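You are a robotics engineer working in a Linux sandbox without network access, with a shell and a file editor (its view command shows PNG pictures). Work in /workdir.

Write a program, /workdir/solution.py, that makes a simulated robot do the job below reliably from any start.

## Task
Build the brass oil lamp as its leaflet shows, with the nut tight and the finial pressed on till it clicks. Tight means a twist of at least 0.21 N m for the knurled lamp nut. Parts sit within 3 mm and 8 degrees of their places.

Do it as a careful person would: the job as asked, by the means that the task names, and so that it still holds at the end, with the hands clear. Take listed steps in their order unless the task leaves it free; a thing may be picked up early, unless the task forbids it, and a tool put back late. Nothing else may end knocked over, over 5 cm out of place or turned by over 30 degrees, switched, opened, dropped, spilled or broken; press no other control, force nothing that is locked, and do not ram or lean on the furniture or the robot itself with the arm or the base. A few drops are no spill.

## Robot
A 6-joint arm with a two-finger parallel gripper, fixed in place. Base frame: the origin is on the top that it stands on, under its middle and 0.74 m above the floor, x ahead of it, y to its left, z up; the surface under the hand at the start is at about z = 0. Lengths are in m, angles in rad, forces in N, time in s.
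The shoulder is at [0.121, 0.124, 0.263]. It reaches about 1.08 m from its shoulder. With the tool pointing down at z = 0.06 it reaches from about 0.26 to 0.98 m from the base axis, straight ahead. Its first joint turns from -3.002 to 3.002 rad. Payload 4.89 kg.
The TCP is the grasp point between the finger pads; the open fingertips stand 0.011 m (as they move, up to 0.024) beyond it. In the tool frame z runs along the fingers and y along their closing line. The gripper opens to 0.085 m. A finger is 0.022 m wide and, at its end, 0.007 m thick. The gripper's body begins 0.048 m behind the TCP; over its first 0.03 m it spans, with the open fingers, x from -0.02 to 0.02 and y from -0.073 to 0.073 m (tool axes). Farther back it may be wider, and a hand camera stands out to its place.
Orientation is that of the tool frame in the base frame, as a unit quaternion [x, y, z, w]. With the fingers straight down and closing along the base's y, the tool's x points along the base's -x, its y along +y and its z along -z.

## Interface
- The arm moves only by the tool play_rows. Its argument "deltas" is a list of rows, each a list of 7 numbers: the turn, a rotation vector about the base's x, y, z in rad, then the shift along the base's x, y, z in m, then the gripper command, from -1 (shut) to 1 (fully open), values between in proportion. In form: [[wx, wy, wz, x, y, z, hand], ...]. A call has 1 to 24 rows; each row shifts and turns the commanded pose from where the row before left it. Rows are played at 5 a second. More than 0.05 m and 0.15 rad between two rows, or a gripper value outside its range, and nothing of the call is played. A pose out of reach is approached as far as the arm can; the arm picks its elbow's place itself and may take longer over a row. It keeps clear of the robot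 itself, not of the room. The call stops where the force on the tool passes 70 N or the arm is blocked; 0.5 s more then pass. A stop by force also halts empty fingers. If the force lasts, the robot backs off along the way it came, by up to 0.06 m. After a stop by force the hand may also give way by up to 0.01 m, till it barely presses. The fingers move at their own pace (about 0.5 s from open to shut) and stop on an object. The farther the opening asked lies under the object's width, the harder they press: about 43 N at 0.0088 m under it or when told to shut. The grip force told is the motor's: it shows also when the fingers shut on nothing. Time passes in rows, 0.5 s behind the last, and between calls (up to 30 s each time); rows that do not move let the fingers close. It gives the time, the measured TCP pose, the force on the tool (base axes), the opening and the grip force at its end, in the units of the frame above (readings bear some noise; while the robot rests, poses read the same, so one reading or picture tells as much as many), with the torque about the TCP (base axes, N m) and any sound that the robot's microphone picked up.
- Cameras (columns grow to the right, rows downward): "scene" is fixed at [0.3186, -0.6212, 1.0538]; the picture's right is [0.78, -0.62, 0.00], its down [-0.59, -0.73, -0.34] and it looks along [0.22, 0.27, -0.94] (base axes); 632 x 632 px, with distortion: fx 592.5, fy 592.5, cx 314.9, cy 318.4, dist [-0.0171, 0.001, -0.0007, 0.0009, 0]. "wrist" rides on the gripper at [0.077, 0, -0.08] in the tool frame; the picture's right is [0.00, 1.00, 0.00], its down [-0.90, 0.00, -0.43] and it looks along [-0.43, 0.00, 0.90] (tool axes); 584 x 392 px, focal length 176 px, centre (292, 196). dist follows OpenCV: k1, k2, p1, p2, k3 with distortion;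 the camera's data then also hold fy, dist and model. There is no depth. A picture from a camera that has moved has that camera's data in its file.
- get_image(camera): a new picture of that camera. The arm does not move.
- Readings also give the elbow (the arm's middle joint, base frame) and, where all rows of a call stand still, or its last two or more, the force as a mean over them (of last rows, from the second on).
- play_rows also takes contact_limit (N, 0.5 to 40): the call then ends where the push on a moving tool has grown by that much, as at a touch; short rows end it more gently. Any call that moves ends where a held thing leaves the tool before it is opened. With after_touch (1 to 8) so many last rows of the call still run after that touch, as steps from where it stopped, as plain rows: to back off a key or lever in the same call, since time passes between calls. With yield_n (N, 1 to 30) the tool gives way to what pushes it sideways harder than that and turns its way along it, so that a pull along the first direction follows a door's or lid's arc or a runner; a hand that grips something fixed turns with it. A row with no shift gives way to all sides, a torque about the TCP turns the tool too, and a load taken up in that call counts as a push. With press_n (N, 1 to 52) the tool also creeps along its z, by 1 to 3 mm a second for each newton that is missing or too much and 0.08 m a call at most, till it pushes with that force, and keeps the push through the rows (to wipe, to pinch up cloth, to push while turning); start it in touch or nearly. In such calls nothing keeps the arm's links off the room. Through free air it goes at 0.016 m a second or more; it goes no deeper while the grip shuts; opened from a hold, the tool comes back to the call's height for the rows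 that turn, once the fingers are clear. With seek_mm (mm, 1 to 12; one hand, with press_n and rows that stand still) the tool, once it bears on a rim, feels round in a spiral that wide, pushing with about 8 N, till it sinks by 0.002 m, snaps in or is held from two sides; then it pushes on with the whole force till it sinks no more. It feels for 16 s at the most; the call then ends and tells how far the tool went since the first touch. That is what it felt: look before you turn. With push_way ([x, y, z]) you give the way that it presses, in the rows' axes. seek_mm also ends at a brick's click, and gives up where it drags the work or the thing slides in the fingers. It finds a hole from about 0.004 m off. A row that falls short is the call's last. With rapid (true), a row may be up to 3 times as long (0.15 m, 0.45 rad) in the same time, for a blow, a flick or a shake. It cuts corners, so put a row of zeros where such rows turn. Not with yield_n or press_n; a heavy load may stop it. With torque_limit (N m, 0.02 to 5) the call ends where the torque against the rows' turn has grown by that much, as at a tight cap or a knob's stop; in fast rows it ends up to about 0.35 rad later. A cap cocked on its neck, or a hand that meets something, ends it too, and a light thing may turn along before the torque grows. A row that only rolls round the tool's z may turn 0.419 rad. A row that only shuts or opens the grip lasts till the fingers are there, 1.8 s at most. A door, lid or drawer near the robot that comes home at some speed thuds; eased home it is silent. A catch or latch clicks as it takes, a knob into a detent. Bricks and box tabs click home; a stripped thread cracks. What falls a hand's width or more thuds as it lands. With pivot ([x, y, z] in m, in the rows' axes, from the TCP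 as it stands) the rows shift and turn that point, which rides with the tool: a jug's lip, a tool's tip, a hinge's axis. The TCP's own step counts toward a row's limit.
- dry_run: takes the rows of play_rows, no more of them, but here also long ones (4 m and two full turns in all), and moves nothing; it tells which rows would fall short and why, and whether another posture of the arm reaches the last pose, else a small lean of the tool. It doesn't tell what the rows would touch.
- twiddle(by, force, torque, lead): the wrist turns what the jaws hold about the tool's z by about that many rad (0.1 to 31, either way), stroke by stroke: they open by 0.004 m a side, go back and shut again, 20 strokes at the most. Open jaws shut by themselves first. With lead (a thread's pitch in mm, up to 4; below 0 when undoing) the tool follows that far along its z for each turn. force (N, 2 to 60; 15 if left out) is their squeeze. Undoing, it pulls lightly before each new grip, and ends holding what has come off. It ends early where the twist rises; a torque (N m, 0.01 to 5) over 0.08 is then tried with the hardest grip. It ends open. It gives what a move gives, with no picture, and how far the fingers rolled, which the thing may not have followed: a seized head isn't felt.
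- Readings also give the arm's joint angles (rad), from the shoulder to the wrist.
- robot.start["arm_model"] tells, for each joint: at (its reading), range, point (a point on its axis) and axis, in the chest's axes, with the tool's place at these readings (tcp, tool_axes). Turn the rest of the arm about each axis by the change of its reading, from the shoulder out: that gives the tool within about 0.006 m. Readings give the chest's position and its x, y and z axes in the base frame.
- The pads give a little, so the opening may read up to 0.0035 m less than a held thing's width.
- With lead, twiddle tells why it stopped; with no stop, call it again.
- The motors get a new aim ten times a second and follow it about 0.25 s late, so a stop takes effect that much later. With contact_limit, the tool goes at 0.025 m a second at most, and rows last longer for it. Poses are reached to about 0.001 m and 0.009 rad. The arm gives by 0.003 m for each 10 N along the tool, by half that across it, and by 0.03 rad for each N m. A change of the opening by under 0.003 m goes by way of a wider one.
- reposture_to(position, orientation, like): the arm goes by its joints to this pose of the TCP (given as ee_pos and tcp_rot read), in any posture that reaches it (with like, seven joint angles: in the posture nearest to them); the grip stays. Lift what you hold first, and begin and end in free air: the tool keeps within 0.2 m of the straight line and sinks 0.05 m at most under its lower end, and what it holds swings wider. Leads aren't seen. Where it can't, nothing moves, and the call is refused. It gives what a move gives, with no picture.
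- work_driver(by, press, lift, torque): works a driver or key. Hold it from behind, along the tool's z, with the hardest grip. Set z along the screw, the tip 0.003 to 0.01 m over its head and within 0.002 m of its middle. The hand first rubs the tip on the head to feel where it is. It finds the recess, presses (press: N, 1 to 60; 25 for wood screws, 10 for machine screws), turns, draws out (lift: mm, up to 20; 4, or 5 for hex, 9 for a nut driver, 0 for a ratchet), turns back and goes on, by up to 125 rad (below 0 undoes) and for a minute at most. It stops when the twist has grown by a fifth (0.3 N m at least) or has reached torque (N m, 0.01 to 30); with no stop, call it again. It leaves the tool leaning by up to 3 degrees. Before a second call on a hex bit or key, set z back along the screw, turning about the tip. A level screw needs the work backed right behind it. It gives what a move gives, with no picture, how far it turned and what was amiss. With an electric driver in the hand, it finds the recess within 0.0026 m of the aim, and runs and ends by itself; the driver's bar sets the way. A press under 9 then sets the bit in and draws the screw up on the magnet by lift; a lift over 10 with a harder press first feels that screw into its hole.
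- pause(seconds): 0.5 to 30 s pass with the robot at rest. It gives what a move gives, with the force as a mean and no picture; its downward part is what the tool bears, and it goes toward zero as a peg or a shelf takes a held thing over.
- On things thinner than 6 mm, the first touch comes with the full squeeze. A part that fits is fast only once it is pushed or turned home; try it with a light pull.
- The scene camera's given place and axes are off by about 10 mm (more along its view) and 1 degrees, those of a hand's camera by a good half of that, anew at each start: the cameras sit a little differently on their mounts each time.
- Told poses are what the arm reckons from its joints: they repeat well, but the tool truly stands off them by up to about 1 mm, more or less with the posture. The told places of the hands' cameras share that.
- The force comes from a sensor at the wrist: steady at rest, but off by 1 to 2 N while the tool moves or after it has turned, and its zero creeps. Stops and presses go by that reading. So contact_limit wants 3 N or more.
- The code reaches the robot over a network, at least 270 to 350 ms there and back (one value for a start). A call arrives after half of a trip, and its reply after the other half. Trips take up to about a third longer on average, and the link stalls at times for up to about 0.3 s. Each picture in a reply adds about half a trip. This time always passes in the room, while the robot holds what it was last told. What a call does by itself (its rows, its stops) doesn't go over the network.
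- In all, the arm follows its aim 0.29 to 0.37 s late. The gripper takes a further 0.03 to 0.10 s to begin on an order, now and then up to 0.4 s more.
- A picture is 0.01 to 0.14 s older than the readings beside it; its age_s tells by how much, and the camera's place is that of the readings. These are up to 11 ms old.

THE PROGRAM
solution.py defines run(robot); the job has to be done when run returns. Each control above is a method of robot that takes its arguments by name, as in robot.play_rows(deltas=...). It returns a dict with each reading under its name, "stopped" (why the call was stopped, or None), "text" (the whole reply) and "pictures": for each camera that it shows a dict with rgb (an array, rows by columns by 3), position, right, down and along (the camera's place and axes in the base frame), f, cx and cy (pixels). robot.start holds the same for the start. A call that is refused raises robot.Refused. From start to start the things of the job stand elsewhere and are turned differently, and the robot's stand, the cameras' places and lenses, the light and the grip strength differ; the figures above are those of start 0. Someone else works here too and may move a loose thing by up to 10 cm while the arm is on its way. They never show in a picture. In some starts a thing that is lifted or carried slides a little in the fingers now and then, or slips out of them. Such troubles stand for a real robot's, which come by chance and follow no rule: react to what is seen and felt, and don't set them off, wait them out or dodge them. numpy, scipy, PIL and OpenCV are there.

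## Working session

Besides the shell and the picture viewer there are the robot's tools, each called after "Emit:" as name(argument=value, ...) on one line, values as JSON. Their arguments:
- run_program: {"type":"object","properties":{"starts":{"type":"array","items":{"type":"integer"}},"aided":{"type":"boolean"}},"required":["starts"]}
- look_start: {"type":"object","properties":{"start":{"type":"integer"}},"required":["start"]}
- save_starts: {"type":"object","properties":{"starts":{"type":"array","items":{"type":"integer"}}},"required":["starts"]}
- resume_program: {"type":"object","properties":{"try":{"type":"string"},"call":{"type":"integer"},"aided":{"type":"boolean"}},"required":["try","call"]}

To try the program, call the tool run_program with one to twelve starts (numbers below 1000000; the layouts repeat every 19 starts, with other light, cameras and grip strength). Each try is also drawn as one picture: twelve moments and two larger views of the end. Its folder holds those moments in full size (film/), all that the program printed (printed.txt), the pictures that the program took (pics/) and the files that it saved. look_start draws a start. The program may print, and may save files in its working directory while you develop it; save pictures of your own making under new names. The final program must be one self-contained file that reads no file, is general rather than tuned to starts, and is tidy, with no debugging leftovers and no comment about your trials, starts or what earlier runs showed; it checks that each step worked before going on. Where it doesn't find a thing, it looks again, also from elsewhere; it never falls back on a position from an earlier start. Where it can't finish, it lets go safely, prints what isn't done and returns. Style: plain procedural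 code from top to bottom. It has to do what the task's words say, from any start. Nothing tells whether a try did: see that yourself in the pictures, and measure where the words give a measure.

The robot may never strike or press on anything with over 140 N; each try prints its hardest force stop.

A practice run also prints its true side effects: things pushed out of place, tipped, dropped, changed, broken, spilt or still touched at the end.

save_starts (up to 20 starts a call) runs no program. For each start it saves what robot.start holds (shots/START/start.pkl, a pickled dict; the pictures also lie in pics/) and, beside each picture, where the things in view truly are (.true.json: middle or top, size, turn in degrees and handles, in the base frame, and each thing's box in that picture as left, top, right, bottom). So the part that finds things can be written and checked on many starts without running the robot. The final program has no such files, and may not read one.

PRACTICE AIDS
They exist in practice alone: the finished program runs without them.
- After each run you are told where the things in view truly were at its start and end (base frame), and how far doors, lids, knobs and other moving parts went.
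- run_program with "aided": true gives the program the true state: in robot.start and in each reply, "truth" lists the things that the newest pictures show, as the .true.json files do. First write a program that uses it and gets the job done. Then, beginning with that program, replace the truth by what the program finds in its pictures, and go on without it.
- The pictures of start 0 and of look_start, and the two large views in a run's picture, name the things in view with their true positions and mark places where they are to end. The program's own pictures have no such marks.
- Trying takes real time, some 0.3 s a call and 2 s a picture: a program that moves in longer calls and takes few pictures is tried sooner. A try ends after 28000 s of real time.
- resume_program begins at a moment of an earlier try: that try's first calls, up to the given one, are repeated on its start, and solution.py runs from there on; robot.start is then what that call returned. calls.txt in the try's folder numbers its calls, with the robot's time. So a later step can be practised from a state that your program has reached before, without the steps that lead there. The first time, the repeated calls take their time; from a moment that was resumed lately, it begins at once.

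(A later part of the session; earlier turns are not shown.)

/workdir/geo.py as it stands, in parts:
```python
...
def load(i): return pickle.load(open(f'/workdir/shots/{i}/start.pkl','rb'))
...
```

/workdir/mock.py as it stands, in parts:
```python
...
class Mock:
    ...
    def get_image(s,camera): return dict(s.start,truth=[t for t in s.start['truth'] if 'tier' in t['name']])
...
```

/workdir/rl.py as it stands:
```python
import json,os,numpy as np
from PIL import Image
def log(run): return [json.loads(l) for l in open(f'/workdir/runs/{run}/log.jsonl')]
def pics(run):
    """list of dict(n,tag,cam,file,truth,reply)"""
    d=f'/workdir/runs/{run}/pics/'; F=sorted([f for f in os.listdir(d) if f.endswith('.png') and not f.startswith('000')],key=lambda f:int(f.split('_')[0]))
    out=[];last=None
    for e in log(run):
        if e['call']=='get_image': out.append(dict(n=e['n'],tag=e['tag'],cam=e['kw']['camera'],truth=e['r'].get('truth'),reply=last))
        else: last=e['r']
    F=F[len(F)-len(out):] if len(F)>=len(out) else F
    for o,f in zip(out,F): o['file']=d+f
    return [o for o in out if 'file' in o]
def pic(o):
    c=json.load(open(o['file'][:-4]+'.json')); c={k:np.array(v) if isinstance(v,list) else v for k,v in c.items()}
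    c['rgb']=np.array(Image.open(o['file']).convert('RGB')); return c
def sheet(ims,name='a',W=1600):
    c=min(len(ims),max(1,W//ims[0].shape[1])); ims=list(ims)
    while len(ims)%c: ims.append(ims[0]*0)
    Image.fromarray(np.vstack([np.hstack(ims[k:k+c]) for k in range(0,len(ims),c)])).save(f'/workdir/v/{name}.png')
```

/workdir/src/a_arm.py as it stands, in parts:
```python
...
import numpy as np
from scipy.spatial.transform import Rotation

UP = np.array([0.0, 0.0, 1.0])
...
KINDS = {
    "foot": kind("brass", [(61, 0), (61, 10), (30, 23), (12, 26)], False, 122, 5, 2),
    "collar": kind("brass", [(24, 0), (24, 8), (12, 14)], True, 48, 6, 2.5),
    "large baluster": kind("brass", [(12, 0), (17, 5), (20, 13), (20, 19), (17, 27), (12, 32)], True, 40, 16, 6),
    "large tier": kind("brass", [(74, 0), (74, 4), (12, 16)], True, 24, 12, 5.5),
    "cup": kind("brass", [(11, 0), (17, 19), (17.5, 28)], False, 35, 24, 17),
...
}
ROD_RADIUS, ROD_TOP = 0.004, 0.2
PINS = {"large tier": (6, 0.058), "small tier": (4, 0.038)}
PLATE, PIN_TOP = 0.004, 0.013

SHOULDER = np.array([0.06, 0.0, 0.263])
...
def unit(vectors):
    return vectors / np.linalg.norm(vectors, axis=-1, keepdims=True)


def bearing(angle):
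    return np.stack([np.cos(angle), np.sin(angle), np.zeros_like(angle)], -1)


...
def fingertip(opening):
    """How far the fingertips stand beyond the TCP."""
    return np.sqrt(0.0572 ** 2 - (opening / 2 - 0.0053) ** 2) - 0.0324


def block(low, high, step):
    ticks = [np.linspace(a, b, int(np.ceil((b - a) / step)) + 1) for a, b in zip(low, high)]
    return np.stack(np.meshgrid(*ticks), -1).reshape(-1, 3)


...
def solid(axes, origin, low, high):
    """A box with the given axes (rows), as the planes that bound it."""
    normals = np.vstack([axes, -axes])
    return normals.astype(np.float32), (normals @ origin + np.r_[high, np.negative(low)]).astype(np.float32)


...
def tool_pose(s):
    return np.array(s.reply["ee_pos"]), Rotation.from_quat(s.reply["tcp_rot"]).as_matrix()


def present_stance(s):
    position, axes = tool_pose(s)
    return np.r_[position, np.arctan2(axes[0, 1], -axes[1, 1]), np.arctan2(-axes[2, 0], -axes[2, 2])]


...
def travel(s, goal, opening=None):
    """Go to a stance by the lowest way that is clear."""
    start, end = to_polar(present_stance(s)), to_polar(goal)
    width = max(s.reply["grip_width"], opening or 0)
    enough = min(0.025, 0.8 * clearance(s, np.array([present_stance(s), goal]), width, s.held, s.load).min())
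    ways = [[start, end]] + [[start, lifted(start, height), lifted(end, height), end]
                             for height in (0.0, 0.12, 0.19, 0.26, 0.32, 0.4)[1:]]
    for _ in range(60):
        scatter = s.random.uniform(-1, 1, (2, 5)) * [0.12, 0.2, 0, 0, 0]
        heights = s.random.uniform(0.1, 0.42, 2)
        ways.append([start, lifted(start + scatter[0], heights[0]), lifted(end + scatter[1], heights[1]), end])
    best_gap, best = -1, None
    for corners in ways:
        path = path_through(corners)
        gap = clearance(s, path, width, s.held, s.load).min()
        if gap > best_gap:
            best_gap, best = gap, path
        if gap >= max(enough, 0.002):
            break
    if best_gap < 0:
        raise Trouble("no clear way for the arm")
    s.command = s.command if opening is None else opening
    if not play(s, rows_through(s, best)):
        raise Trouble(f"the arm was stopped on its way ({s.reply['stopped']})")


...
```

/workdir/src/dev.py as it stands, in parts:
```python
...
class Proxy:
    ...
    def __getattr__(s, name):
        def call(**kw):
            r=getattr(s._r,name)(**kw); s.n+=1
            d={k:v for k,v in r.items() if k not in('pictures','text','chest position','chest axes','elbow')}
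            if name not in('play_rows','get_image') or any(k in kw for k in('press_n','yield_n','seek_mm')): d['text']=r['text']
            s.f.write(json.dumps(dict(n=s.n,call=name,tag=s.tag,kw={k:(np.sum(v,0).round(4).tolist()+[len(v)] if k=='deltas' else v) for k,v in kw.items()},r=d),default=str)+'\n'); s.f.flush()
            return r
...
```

View /workdir/v/a.png

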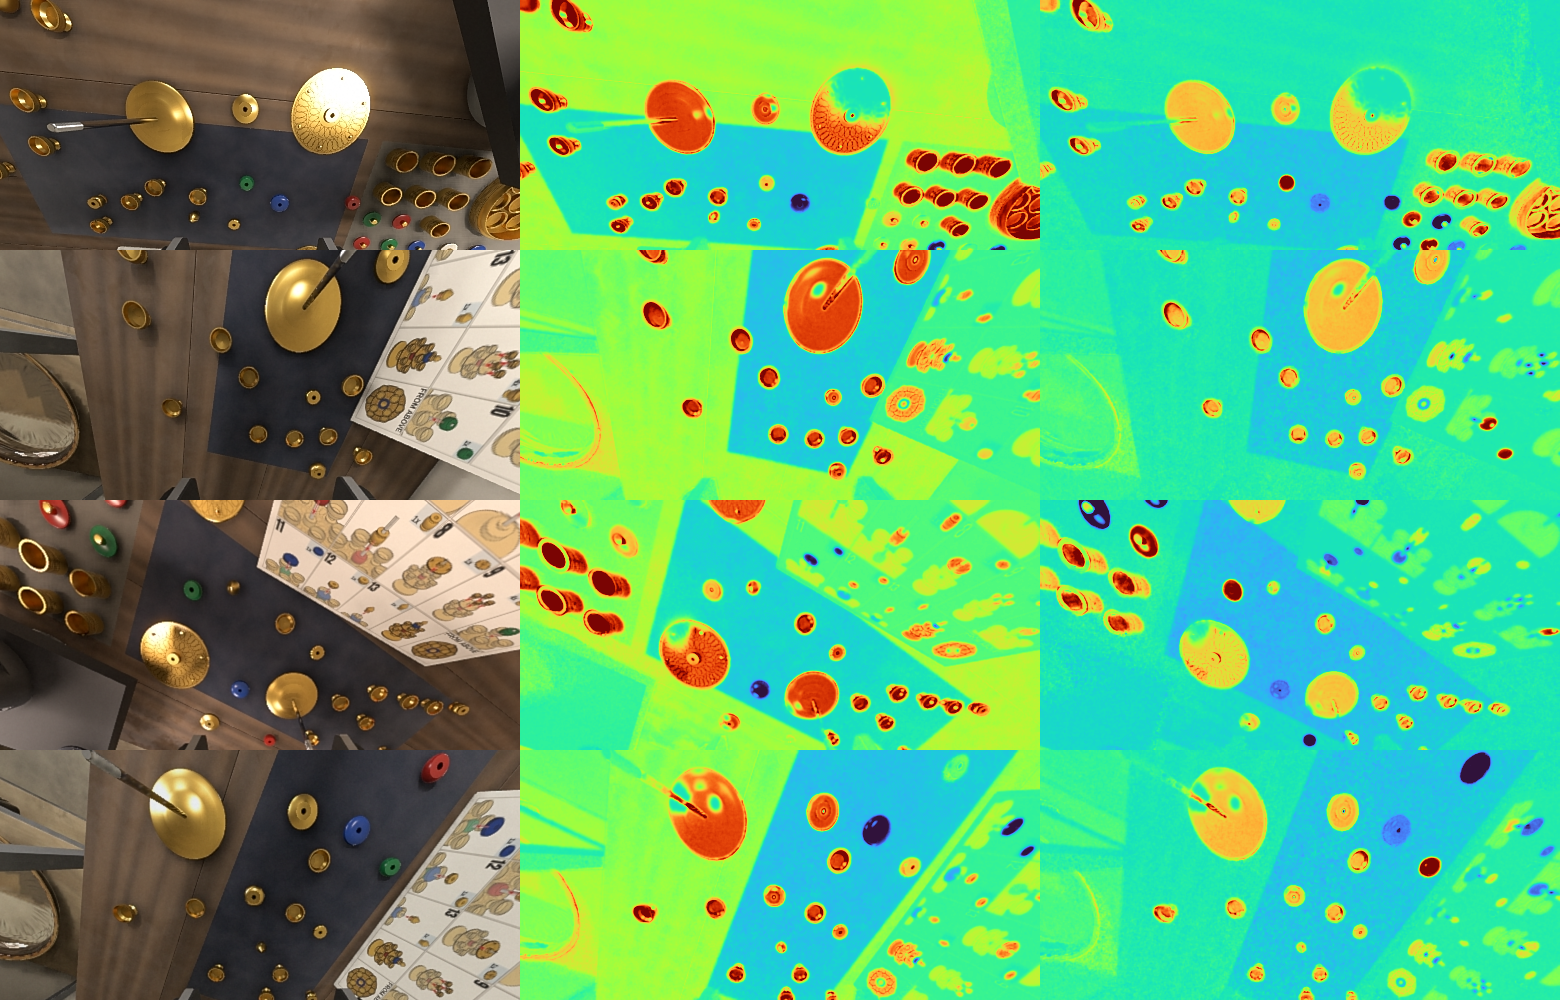

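```bash
cd /workdir
cat > src/b_eye.py <<'E'


# ---------------------------------------------------------------- pictures

COMPASS = bearing(np.linspace(0, 2 * np.pi, 48, endpoint=False))


def ramp(values, low, high):
    return np.clip((values - low) / (high - low), 0, 1)


def project(view, points):
    local = (points - view.position) @ view.axes
    return view.centre + view.focal * local[..., :2] / np.maximum(local[..., 2:], 0.005)


def on_plane(view, pixel, height):
    ray = view.axes @ np.r_[(pixel - view.centre) / view.focal, 1]
    return view.position + ray * (height - view.position[2]) / ray[2]


def sample(image, pixels):
    grid = pixels.reshape(-1, pixels.shape[-2], 2).astype(np.float32)
    values = [cv2.remap(image, grid[first:first + 30000], None, cv2.INTER_LINEAR) for first in range(0, len(grid), 30000)]
    return np.concatenate(values).reshape(pixels.shape[:-1] + image.shape[2:])


def correct(view, mount):
    """Put the camera where it truly sits: `mount` is its shift and turn from the told place, in its own axes."""
    view.position = view.told_position + view.told_axes @ mount[:3]
    view.axes = view.told_axes @ Rotation.from_rotvec(mount[3:]).as_matrix()


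def hide(view, points):
    """Mark the pixels that a convex body covers as unseen."""
    ahead = points[(points - view.position) @ view.axes[:, 2] > 0.02]
    if len(ahead) > 2:
        cv2.fillConvexPoly(view.seen, cv2.convexHull(project(view, ahead).round().astype(np.int32)), 0)


def make_view(s, picture):
    axes = Rotation.from_matrix(np.stack([picture["right"], picture["down"], picture["along"]], 1)).as_matrix()
    rgb = cv2.GaussianBlur(picture["rgb"].astype(np.float32), (0, 0), 0.5)
    view = SimpleNamespace(rgb=rgb, logs=np.log(rgb + 8), told_position=np.array(picture["position"]), told_axes=axes,
                           focal=picture["f"], centre=np.array([picture["cx"], picture["cy"]]) - 0.5,
                           seen=np.ones(rgb.shape[:2], np.float32), masks={})
    correct(view, s.mount)
    position, tool = tool_pose(s)
    y, z = s.reply["grip_width"] / 2, fingertip(s.reply["grip_width"])
    spare = 0.0 if s.calibrated else 0.008
    for side in (1, -1):
        for low, high in (((-0.012, y, -0.048), (0.012, y + 0.009, z)), ((-0.02, y, -0.06), (0.02, y + 0.032, z - 0.036))):
            hide(view, position + block(np.subtract(low, spare), np.add(high, spare), 1) * [1, side, 1] @ tool.T)
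    hide(view, position + block((-0.02, -0.073, -0.07), (0.02, 0.073, -0.04), 1) @ tool.T)
    for body in s.screens:
        hide(view, body)
    return view


def take_view(s):
    return make_view(s, s.robot.get_image(camera="wrist")["pictures"]["wrist"])


def mask(s, view, tint):
    """How surely each pixel has this tint. Hues are reckoned from the table's wood; glare counts as brass."""
    if tint not in view.masks:
        warm, yellow = (-np.diff(view.logs, axis=2) - s.wood).transpose(2, 0, 1)
        if tint == "brass":
            share = np.maximum(ramp(yellow - warm, 0.08, 0.36) * ramp(warm, -0.6, -0.4), ramp(view.rgb[..., 1], 215, 245))
        elif tint == "red":
            share = ramp(warm - yellow, 0.25, 0.65)
        elif tint == "green":
            share = ramp(yellow - warm, 0.3, 0.8) * ramp(-warm, 0.4, 0.7)
        else:
            share = ramp(-warm - yellow, 1.15, 1.65) * ramp(-yellow, 0.5, 0.8)
        view.masks[tint] = share.astype(np.float32)
    return view.masks[tint]


def slide(view, image, pixels, normals, weights, reach, cap):
    """Slide a closed curve over an image to where it answers best; return that shift and the answer.

    The answer is a weighted sum of the image just inside, on and just outside the curve."""
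    seen = sample(view.seen, pixels[None])[0] > 0.99
    if seen.mean() < 0.4:
        return np.zeros(2), 0.0
    probes = pixels[seen] + np.array([-1.2, 0, 1.2])[:, None, None] * normals[seen]
    best = np.zeros(2)
    for span, step in ((reach, 0.8), (0.8, 0.2), (0.15, 0.05)):
        shifts = best + block((-span, -span, 0), (span, span, 0), step)[:, :2]
        answers = np.clip(np.einsum("j,ijk->ik", weights, sample(image, shifts[:, None, None] + probes)), -cap, cap).mean(1)
        best = shifts[answers.argmax()]
    return best, float(answers.max())


def pixels_per_metre(view, point):
    return view.focal / max((point - view.position) @ view.axes[:, 2], 0.005)


def match_outline(s, view, name, place, reach):
    """Where the outline of such a part fits near `place`, at the same height, and how well (0 to 1)."""
    shape = KINDS[name]
    pixels = project(view, place + np.vstack([radius * COMPASS + height * UP for radius, height in shape.outline]))
    normals = COMPASS[:, :2]
    pixels = pixels[(pixels @ normals.T).argmax(0)] + 0.4 * normals
    middle = place + shape.height / 2 * UP
    offset, answer = slide(view, mask(s, view, shape.tint), pixels, normals, [1, 0, -1],
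                           min(reach * pixels_per_metre(view, middle), 25), 1)
    return on_plane(view, project(view, middle) + offset, middle[2]) - shape.height / 2 * UP, answer


def match_mark(view, name, place, reach):
    """Where the part's sharpest mark, its dark hole or a cup's bright rim, fits near `place`, and how well."""
    shape = KINDS[name]
    top = place + shape.height * UP
    radius, weights, cap = (HOLE_RADIUS, [-1, 0, 1], 1.5) if shape.hole else (RIM_RADIUS, [-0.5, 1, -0.5], 0.2)
    pixels = project(view, top + radius * COMPASS)
    tangents = np.roll(pixels, 1, 0) - np.roll(pixels, -1, 0)
    normals = unit(tangents[:, ::-1] * [1, -1] + 1e-9)
    normals *= np.sign((normals * (pixels - pixels.mean(0))).sum())
    light = view.logs.max(2) if shape.hole else np.ascontiguousarray(view.logs[..., 1])
    offset, answer = slide(view, light, pixels, normals, weights, min(reach * pixels_per_metre(view, top), 25), cap)
    return on_plane(view, project(view, top) + offset, top[2]) - shape.height * UP, answer / cap


def has_mark(name):
    return KINDS[name].hole or name == "cup"


def sight(s, view, name, place, reach):
    """Match such a part near `place`: its place in this view, how well its outline fits and how well its mark."""
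    found, outline = match_outline(s, view, name, place, reach)
    if not has_mark(name):
        return found, outline, 0.0
    marked, mark = match_mark(view, name, found, 0.003)
    return marked if mark > MARK_SEEN else found, outline, mark


def adjust(s, parts, sightings, calibrate=False):
    """Places of parts from (view, index of part, place as that view has it); the camera's mount too if asked."""
    views, index, found = zip(*sightings)
    index = np.array(index)
    marks = np.array([KINDS[part.kind].height * (1 if has_mark(part.kind) else 0.5) for part in parts])[index, None] * UP
    pixels = np.array([project(view, point) for view, point in zip(views, np.array(found) + marks)])
    rays = (pixels - views[0].centre) / views[0].focal
    noise = np.array([0.15 if KINDS[part.kind].hole else 0.4 for part in parts])[index, None] / views[0].focal
    positions, axes = np.array([view.told_position for view in views]), np.array([view.told_axes for view in views])
    start = np.array([part.place for part in parts])

    def misfit(values):
        mount, places = s.mount + values[:6] * calibrate, start + values[6:].reshape(-1, 3)
        local = np.einsum("ni,nij->nj", places[index] + marks - positions, axes) - mount[:3]
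        local = local @ Rotation.from_rotvec(mount[3:]).as_matrix()
        return np.r_[((local[:, :2] / local[:, 2:] - rays) / noise).ravel(), values[:6] / 0.02,
                     ((places - start) / [0.1, 0.1, 0.0006]).ravel()]

    values = least_squares(misfit, np.zeros(6 + start.size), loss="soft_l1", x_scale=0.001, max_nfev=60).x
    if calibrate:
        s.mount = s.mount + values[:6]
    return start + values[6:].reshape(-1, 3)


# ---------------------------------------------------------------- the room

MAT_SIZE = np.array([0.732, 0.294])
LEAFLET_WIDTH, LEAFLET_LENGTH, LEAFLET_LEAN = 0.424, 0.3, np.radians(30)
STAND = ((-0.12, -0.225, 0), (0.165, 0.135, 0.105))


def mosaic(views, images, points):
    """The mean of the images at these points over the views that see them, and the number of such views."""
    total, count = 0, 0
    for view, image in zip(views, images):
        pixels = project(view, points)
        seen = sample(view.seen, pixels) * (unit(view.position - points)[..., 2] > 0.45)
        total, count = total + seen * sample(image, pixels), count + seen
    return total / np.maximum(count, 1e-6), count


def find_mat(s, views):
    """Fit the blue mat; keep its middle, its axes (x along it, away from the robot) and the hue of the wood round it."""
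    cell = 0.008
    points = block((-1.3, -1.3, 0), (1.3, 1.3, 0), cell)
    points = points.reshape(int(np.sqrt(len(points))), -1, 3)
    blue, count = mosaic(views, [view.logs[..., 2] - view.logs[..., 0] for view in views], points)
    seen = (count > 0.5).astype(np.float32)
    blue = np.clip(blue, -0.7, 0.3).astype(np.float32) * seen
    near = points[len(points) // 2 - 55:len(points) // 2 + 56, len(points) // 2 - 55:len(points) // 2 + 56]
    near = near - near[55, 55]
    best = (0.0, None, None)
    for angle in np.radians(np.arange(0, 180, 1.5)):
        axes = np.array([bearing(angle), bearing(angle + np.pi / 2)])
        outside = (abs(near @ axes.T) - MAT_SIZE / 2).max(2)
        means, shares = [], []
        for band in ((outside < 0) & (outside > -0.05), (outside > 0) & (outside < 0.024)):
            kernel = (band / band.sum()).astype(np.float32)
            shares.append(cv2.filter2D(seen, -1, kernel, borderType=cv2.BORDER_CONSTANT))
            means.append(cv2.filter2D(blue, -1, kernel, borderType=cv2.BORDER_CONSTANT) / np.maximum(shares[-1], 1e-3))
        contrast = (means[0] - means[1]) * (np.minimum(*shares) > 0.5)
        if contrast.max() > best[0]:
            best = (contrast.max(), points.reshape(-1, 3)[contrast.argmax()], axes[0])
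    contrast, middle, along = best
    if contrast < 0.3:
        return False
    along = along * np.sign(along @ (middle - SHOULDER))
    s.mat_middle, s.mat_axes = middle, np.array([along, np.cross(UP, along), UP])
    outside = (abs((points - middle) @ s.mat_axes[:2].T) - MAT_SIZE / 2).max(2)
    border = points[(outside > 0.01) & (outside < 0.08) & (count > 0.5)][:, None]
    s.wood = np.array([np.median(mosaic(views, [view.logs[..., k] - view.logs[..., k + 1] for view in views], border)[0])
                       for k in (0, 1)])
    return True


def find_leaflet(s, views):
    """Fit the leaflet that leans beside the mat; turn the mat's y axis toward it. Returns its foot's middle and axes."""
    edge = block((-LEAFLET_WIDTH / 2, 0, 0), (LEAFLET_WIDTH / 2, 0, 0), 0.04)
    flank = block((LEAFLET_WIDTH / 2, 0, 0.02), (LEAFLET_WIDTH / 2, 0, 0.14), 0.03)
    inner = np.vstack([edge + 0.007 * UP, flank - [0.006, 0, 0], flank * [-1, 1, 1] + [0.006, 0, 0]])
    outer = np.vstack([edge - 0.009 * UP, flank + [0.008, 0, 0], flank * [-1, 1, 1] - [0.008, 0, 0]])
    best = (-np.inf, None, None, None)
    for side in (1, -1):
        origins = s.mat_middle + block((-0.16, 0.13, 0), (0.16, 0.25, 0), 0.007) * [1, side, 1] @ s.mat_axes
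        for turn in np.radians(np.arange(-9, 9.1, 1.5)):
            along, back, _ = Rotation.from_rotvec(turn * UP).apply(s.mat_axes * [[1], [side], [1]])
            up = np.sin(LEAFLET_LEAN) * back + np.cos(LEAFLET_LEAN) * UP
            axes = np.array([along, np.cos(LEAFLET_LEAN) * back - np.sin(LEAFLET_LEAN) * UP, up])
            contrast = 0
            for view in views:
                paper, beside = (project(view, origins[:, None] + points @ axes) for points in (inner, outer))
                step = (sample(view.logs, paper) - sample(view.logs, beside)).min(2)
                contrast = contrast + (np.clip(step, -0.3, 0.7) * sample(view.seen, paper) * sample(view.seen, beside)).sum(1)
            if contrast.max() > best[0]:
                best = (contrast.max(), origins[contrast.argmax()], axes, side)
    s.mat_axes[1] *= best[3]
    return best[1:3]


def furnish(s, views):
    """Set down what the arm must keep off: its stand, the leaflet, the wall behind it, the other kit with its leaflet
    beyond the mat's near end, and whatever stands in front of the table."""
    origin, axes = find_leaflet(s, views)
    half, depth = LEAFLET_WIDTH / 2 + 0.012, LEAFLET_LENGTH * np.sin(LEAFLET_LEAN) + 0.03
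    leaning = solid(axes, origin, (-half, -0.012, -1), (half, 1, 1))
    level = np.array([axes[0], unit(axes[1] * [1, 1, 0]), UP])
    upright = solid(level, origin, (-half, -0.02, -1), (half, depth, LEAFLET_LENGTH * np.cos(LEAFLET_LEAN) + 0.012))
    end, edge = MAT_SIZE / 2
    s.solids = [solid(np.eye(3), np.zeros(3), *STAND),
                (np.vstack([leaning[0][4], upright[0]]), np.r_[leaning[1][4], upright[1]]),
                solid(s.mat_axes, s.mat_middle, (-2, edge + 0.22, -1), (2, 2, 2)),
                solid(s.mat_axes, s.mat_middle, (0, -2, -1), (2, -edge - 0.345, 2)),
                solid(s.mat_axes, s.mat_middle, (-2, -edge - 0.03, -1), (-end - 0.1, 2, 0.06)),
                solid(s.mat_axes, s.mat_middle, (-2, edge + 0.02, -1), (-end - 0.05, 2, 0.28))]
    s.screens = [origin + block((-half, 0, -0.008), (half, 0, LEAFLET_LENGTH + 0.01), 0.02) @ axes,
                 block(np.add(STAND[0], 0.07 * UP), STAND[1], 0.03)]
    for view in views:
        for body in s.screens:
            hide(view, body)


# ---------------------------------------------------------------- finding the parts

def find_blobs(s, views):
    """Tinted things on the table, as (tint, place, radius)."""
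    cell = 0.002
    xs, ys = np.arange(-0.56, 0.72, cell), np.arange(-0.43, 0.36, cell)
    points = s.mat_middle + xs[None, :, None] * s.mat_axes[0] + ys[:, None, None] * s.mat_axes[1]
    blobs = []
    for tint in ("brass", "red", "green", "blue"):
        share, count = mosaic(views, [mask(s, view, tint) for view in views], points + 0.012 * UP)
        filled = ((cv2.GaussianBlur(share, (0, 0), 1) > 0.45) & (count > 0.5)).astype(np.uint8)
        outlines = cv2.findContours(filled, cv2.RETR_EXTERNAL, cv2.CHAIN_APPROX_NONE)[0]
        depth = cv2.distanceTransform(cv2.drawContours(filled, outlines, -1, 1, -1), cv2.DIST_L2, 5)
        depth = cv2.GaussianBlur(depth, (0, 0), 0.7)
        while depth.max() * cell > 0.006:
            row, column = np.unravel_index(depth.argmax(), depth.shape)
            blobs.append((tint, points[row, column], depth[row, column] * cell + 0.001))
            cv2.circle(depth, (int(column), int(row)), int(depth[row, column] * 1.15 + 6), 0, -1)
    return blobs


def likeness(s, views, name, place):
    """How well such a part explains what the views show near `place`, and the sightings (view, place) of it."""
    scores, weights, sightings = [], [], []
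    for view in views:
        if unit(view.position - place)[2] < 0.5 or sample(view.seen, project(view, place + 0.012 * UP + 0.015 * COMPASS)[None]).mean() < 0.8:
            continue
        found, outline, mark = sight(s, view, name, place, 0.003 if s.calibrated else 0.01)
        scores.append(outline + (0.5 * min(mark, 0.5) if has_mark(name) else 0.15))
        weights.append(np.linalg.norm(view.position - place) ** -3)
        if outline > 0.35 and (mark > MARK_SEEN or not has_mark(name)):
            sightings.append((view, found))
    return (np.average(scores, weights=weights) if scores else 0.0), sightings
E
python - <<'E'
s=open('/workdir/src/a_arm.py').read()
s=s.replace("from scipy.spatial","from scipy.optimize import least_squares, linear_sum_assignment\nfrom scipy.spatial")
s=s.replace("ROD_RADIUS, ROD_TOP = 0.004, 0.2\n","ROD_RADIUS, ROD_TOP = 0.004, 0.2\nHOLE_RADIUS, RIM_RADIUS, MARK_SEEN = 0.0042, 0.0168, 0.2\n")
open('/workdir/src/a_arm.py','w').write(s)
E
cat > tv.py <<'E'
import pickle,time,os
exec(open('/workdir/src/a_arm.py').read()+open('/workdir/src/b_eye.py').read())
import rl,geo
np.set_printoptions(precision=2,suppress=True,linewidth=170)
TN={'collar':'collar','large baluster':'large bal','large tier':'large lamp','cup':'oil cup','red bead':'red en','small baluster':'small bal','small tier':'small lamp','green bead':'green','blue disc':'blue','nut':'nut','finial':'finial','foot':'foot'}
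def fresh(): return SimpleNamespace(mount=np.zeros(6),calibrated=False,screens=[])
def views_of(s,L):
    V=[]
    for l in L:
        if l['cam']=='wrist': s.reply=l['r']; V.append(make_view(s,l['pic'])); V[-1].tag=l['name']
    return V
E
cat > tv1.py <<'E'
from tv import *
ims=[]
for st in (1,6,9,11,13):
    L=pickle.load(open(f'runs/008_start{st}/log.pkl','rb'));s=fresh();V=views_of(s,L);t0=time.time()
    print(st,find_mat(s,V[:1]),s.mat_middle,s.mat_axes[0],s.wood,end=' ');find_mat(s,V);print(s.mat_middle,s.mat_axes[0],s.wood,round(time.time()-t0,1))
    t0=time.time();furnish(s,V);o=s.screens[0];print('  leaflet',(o[:22*17].reshape(-1,3)[[0,-1]]-s.mat_middle)@s.mat_axes.T,round(time.time()-t0,1))
    B=find_blobs(s,V)
    xs,ys=np.arange(-.7,.72,.0018),np.arange(-.45,.42,.0018);P=s.mat_middle+xs[None,:,None]*s.mat_axes[0]+ys[::-1,None,None]*s.mat_axes[1]
    im=np.stack([mosaic(V,[np.ascontiguousarray(v.rgb[...,k]) for v in V],P+.012*UP)[0] for k in range(3)],-1).astype(np.uint8)
    px=lambda p:(int(((p-s.mat_middle)@s.mat_axes[0]+.7)/.0018),int((.42-(p-s.mat_middle)@s.mat_axes[1])/.0018))
    for t,p,r in B: cv2.circle(im,px(p),int(r/.0018),dict(brass=(255,255,0),red=(255,0,255),green=(0,255,0),blue=(0,255,255))[t])
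    cv2.rectangle(im,px(s.mat_middle+MAT_SIZE/2@s.mat_axes[:2]),px(s.mat_middle-MAT_SIZE/2@s.mat_axes[:2]),(255,255,255))
    for p in o[o[:,2]<0]: cv2.circle(im,px(p),1,(255,0,0))
    ims.append(im)
rl.sheet(ims[:4])
E
python tv1.py
```

```text
1 True [0.4  0.06 0.  ] [ 0.65 -0.76 -0.  ] [0.17 0.21] [0.4  0.06 0.  ] [ 0.65 -0.76 -0.  ] [0.17 0.21] 7.6
  leaflet [[-0.08  0.14 -0.01]
 [ 0.32  0.32  0.27]] 1.1
6 True [ 0.65 -0.23  0.  ] [ 0.73 -0.69 -0.  ] [0.22 0.25] [ 0.65 -0.23  0.  ] [ 0.71 -0.71 -0.  ] [0.22 0.25] 7.1
  leaflet [[-0.24  0.17 -0.01]
 [ 0.17  0.33  0.27]] 1.1
9 True [ 0.31 -0.52  0.  ] [-0. -1. -0.] [0.28 0.27] [ 0.31 -0.52  0.  ] [-0. -1. -0.] [0.28 0.27] 5.1
  leaflet [[-0.22  0.14 -0.01]
 [ 0.18  0.32  0.27]] 1.0
11 True [0.15 0.58 0.  ] [0.69 0.73 0.  ] [0.2  0.22] [0.16 0.58 0.  ] [0.73 0.69 0.  ] [0.2  0.23] 5.4
  leaflet [[-0.26  0.16 -0.01]
 [ 0.14  0.35  0.27]] 1.0Traceback (most recent call last):
  File "/workdir/tv1.py", line 5, in <module>
    print(st,find_mat(s,V[:1]),s.mat_middle,s.mat_axes[0],s.wood,end=' ');find_mat(s,V);print(s.mat_middle,s.mat_axes[0],s.wood,round(time.time()-t0,1))
                               ^^^^^^^^^^^^
AttributeError: 'types.SimpleNamespace' object has no attribute 'mat_middle'
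```

View /workdir/v/a.png

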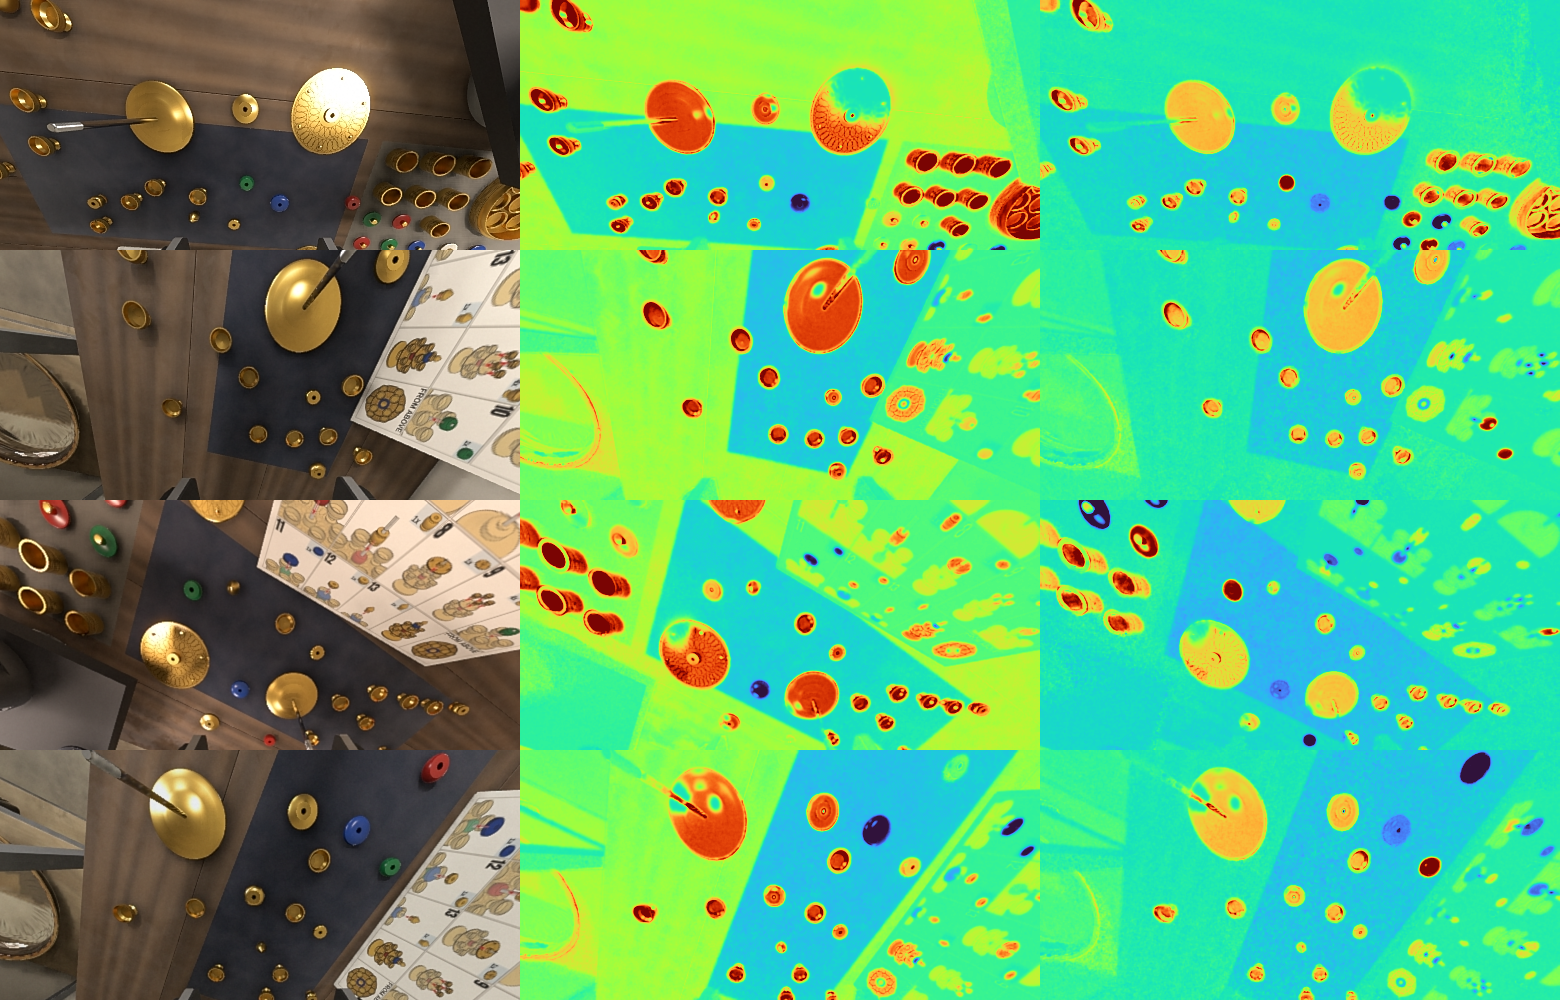

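```bash
cd /workdir && ls
```

```text
calscene.py
exp1.py
exp10.py
exp2.py
exp3.py
exp4.py
exp5.py
exp6.py
exp7.py
exp8.py
exp9.py
geo.py
head.py
kin.py
lg.py
lib0.py
mock.py
pics
rl.py
runs
shots
show.py
solution.py
src
start0
tv.py
tv1.py
v
vt2.py
vtest.py
```

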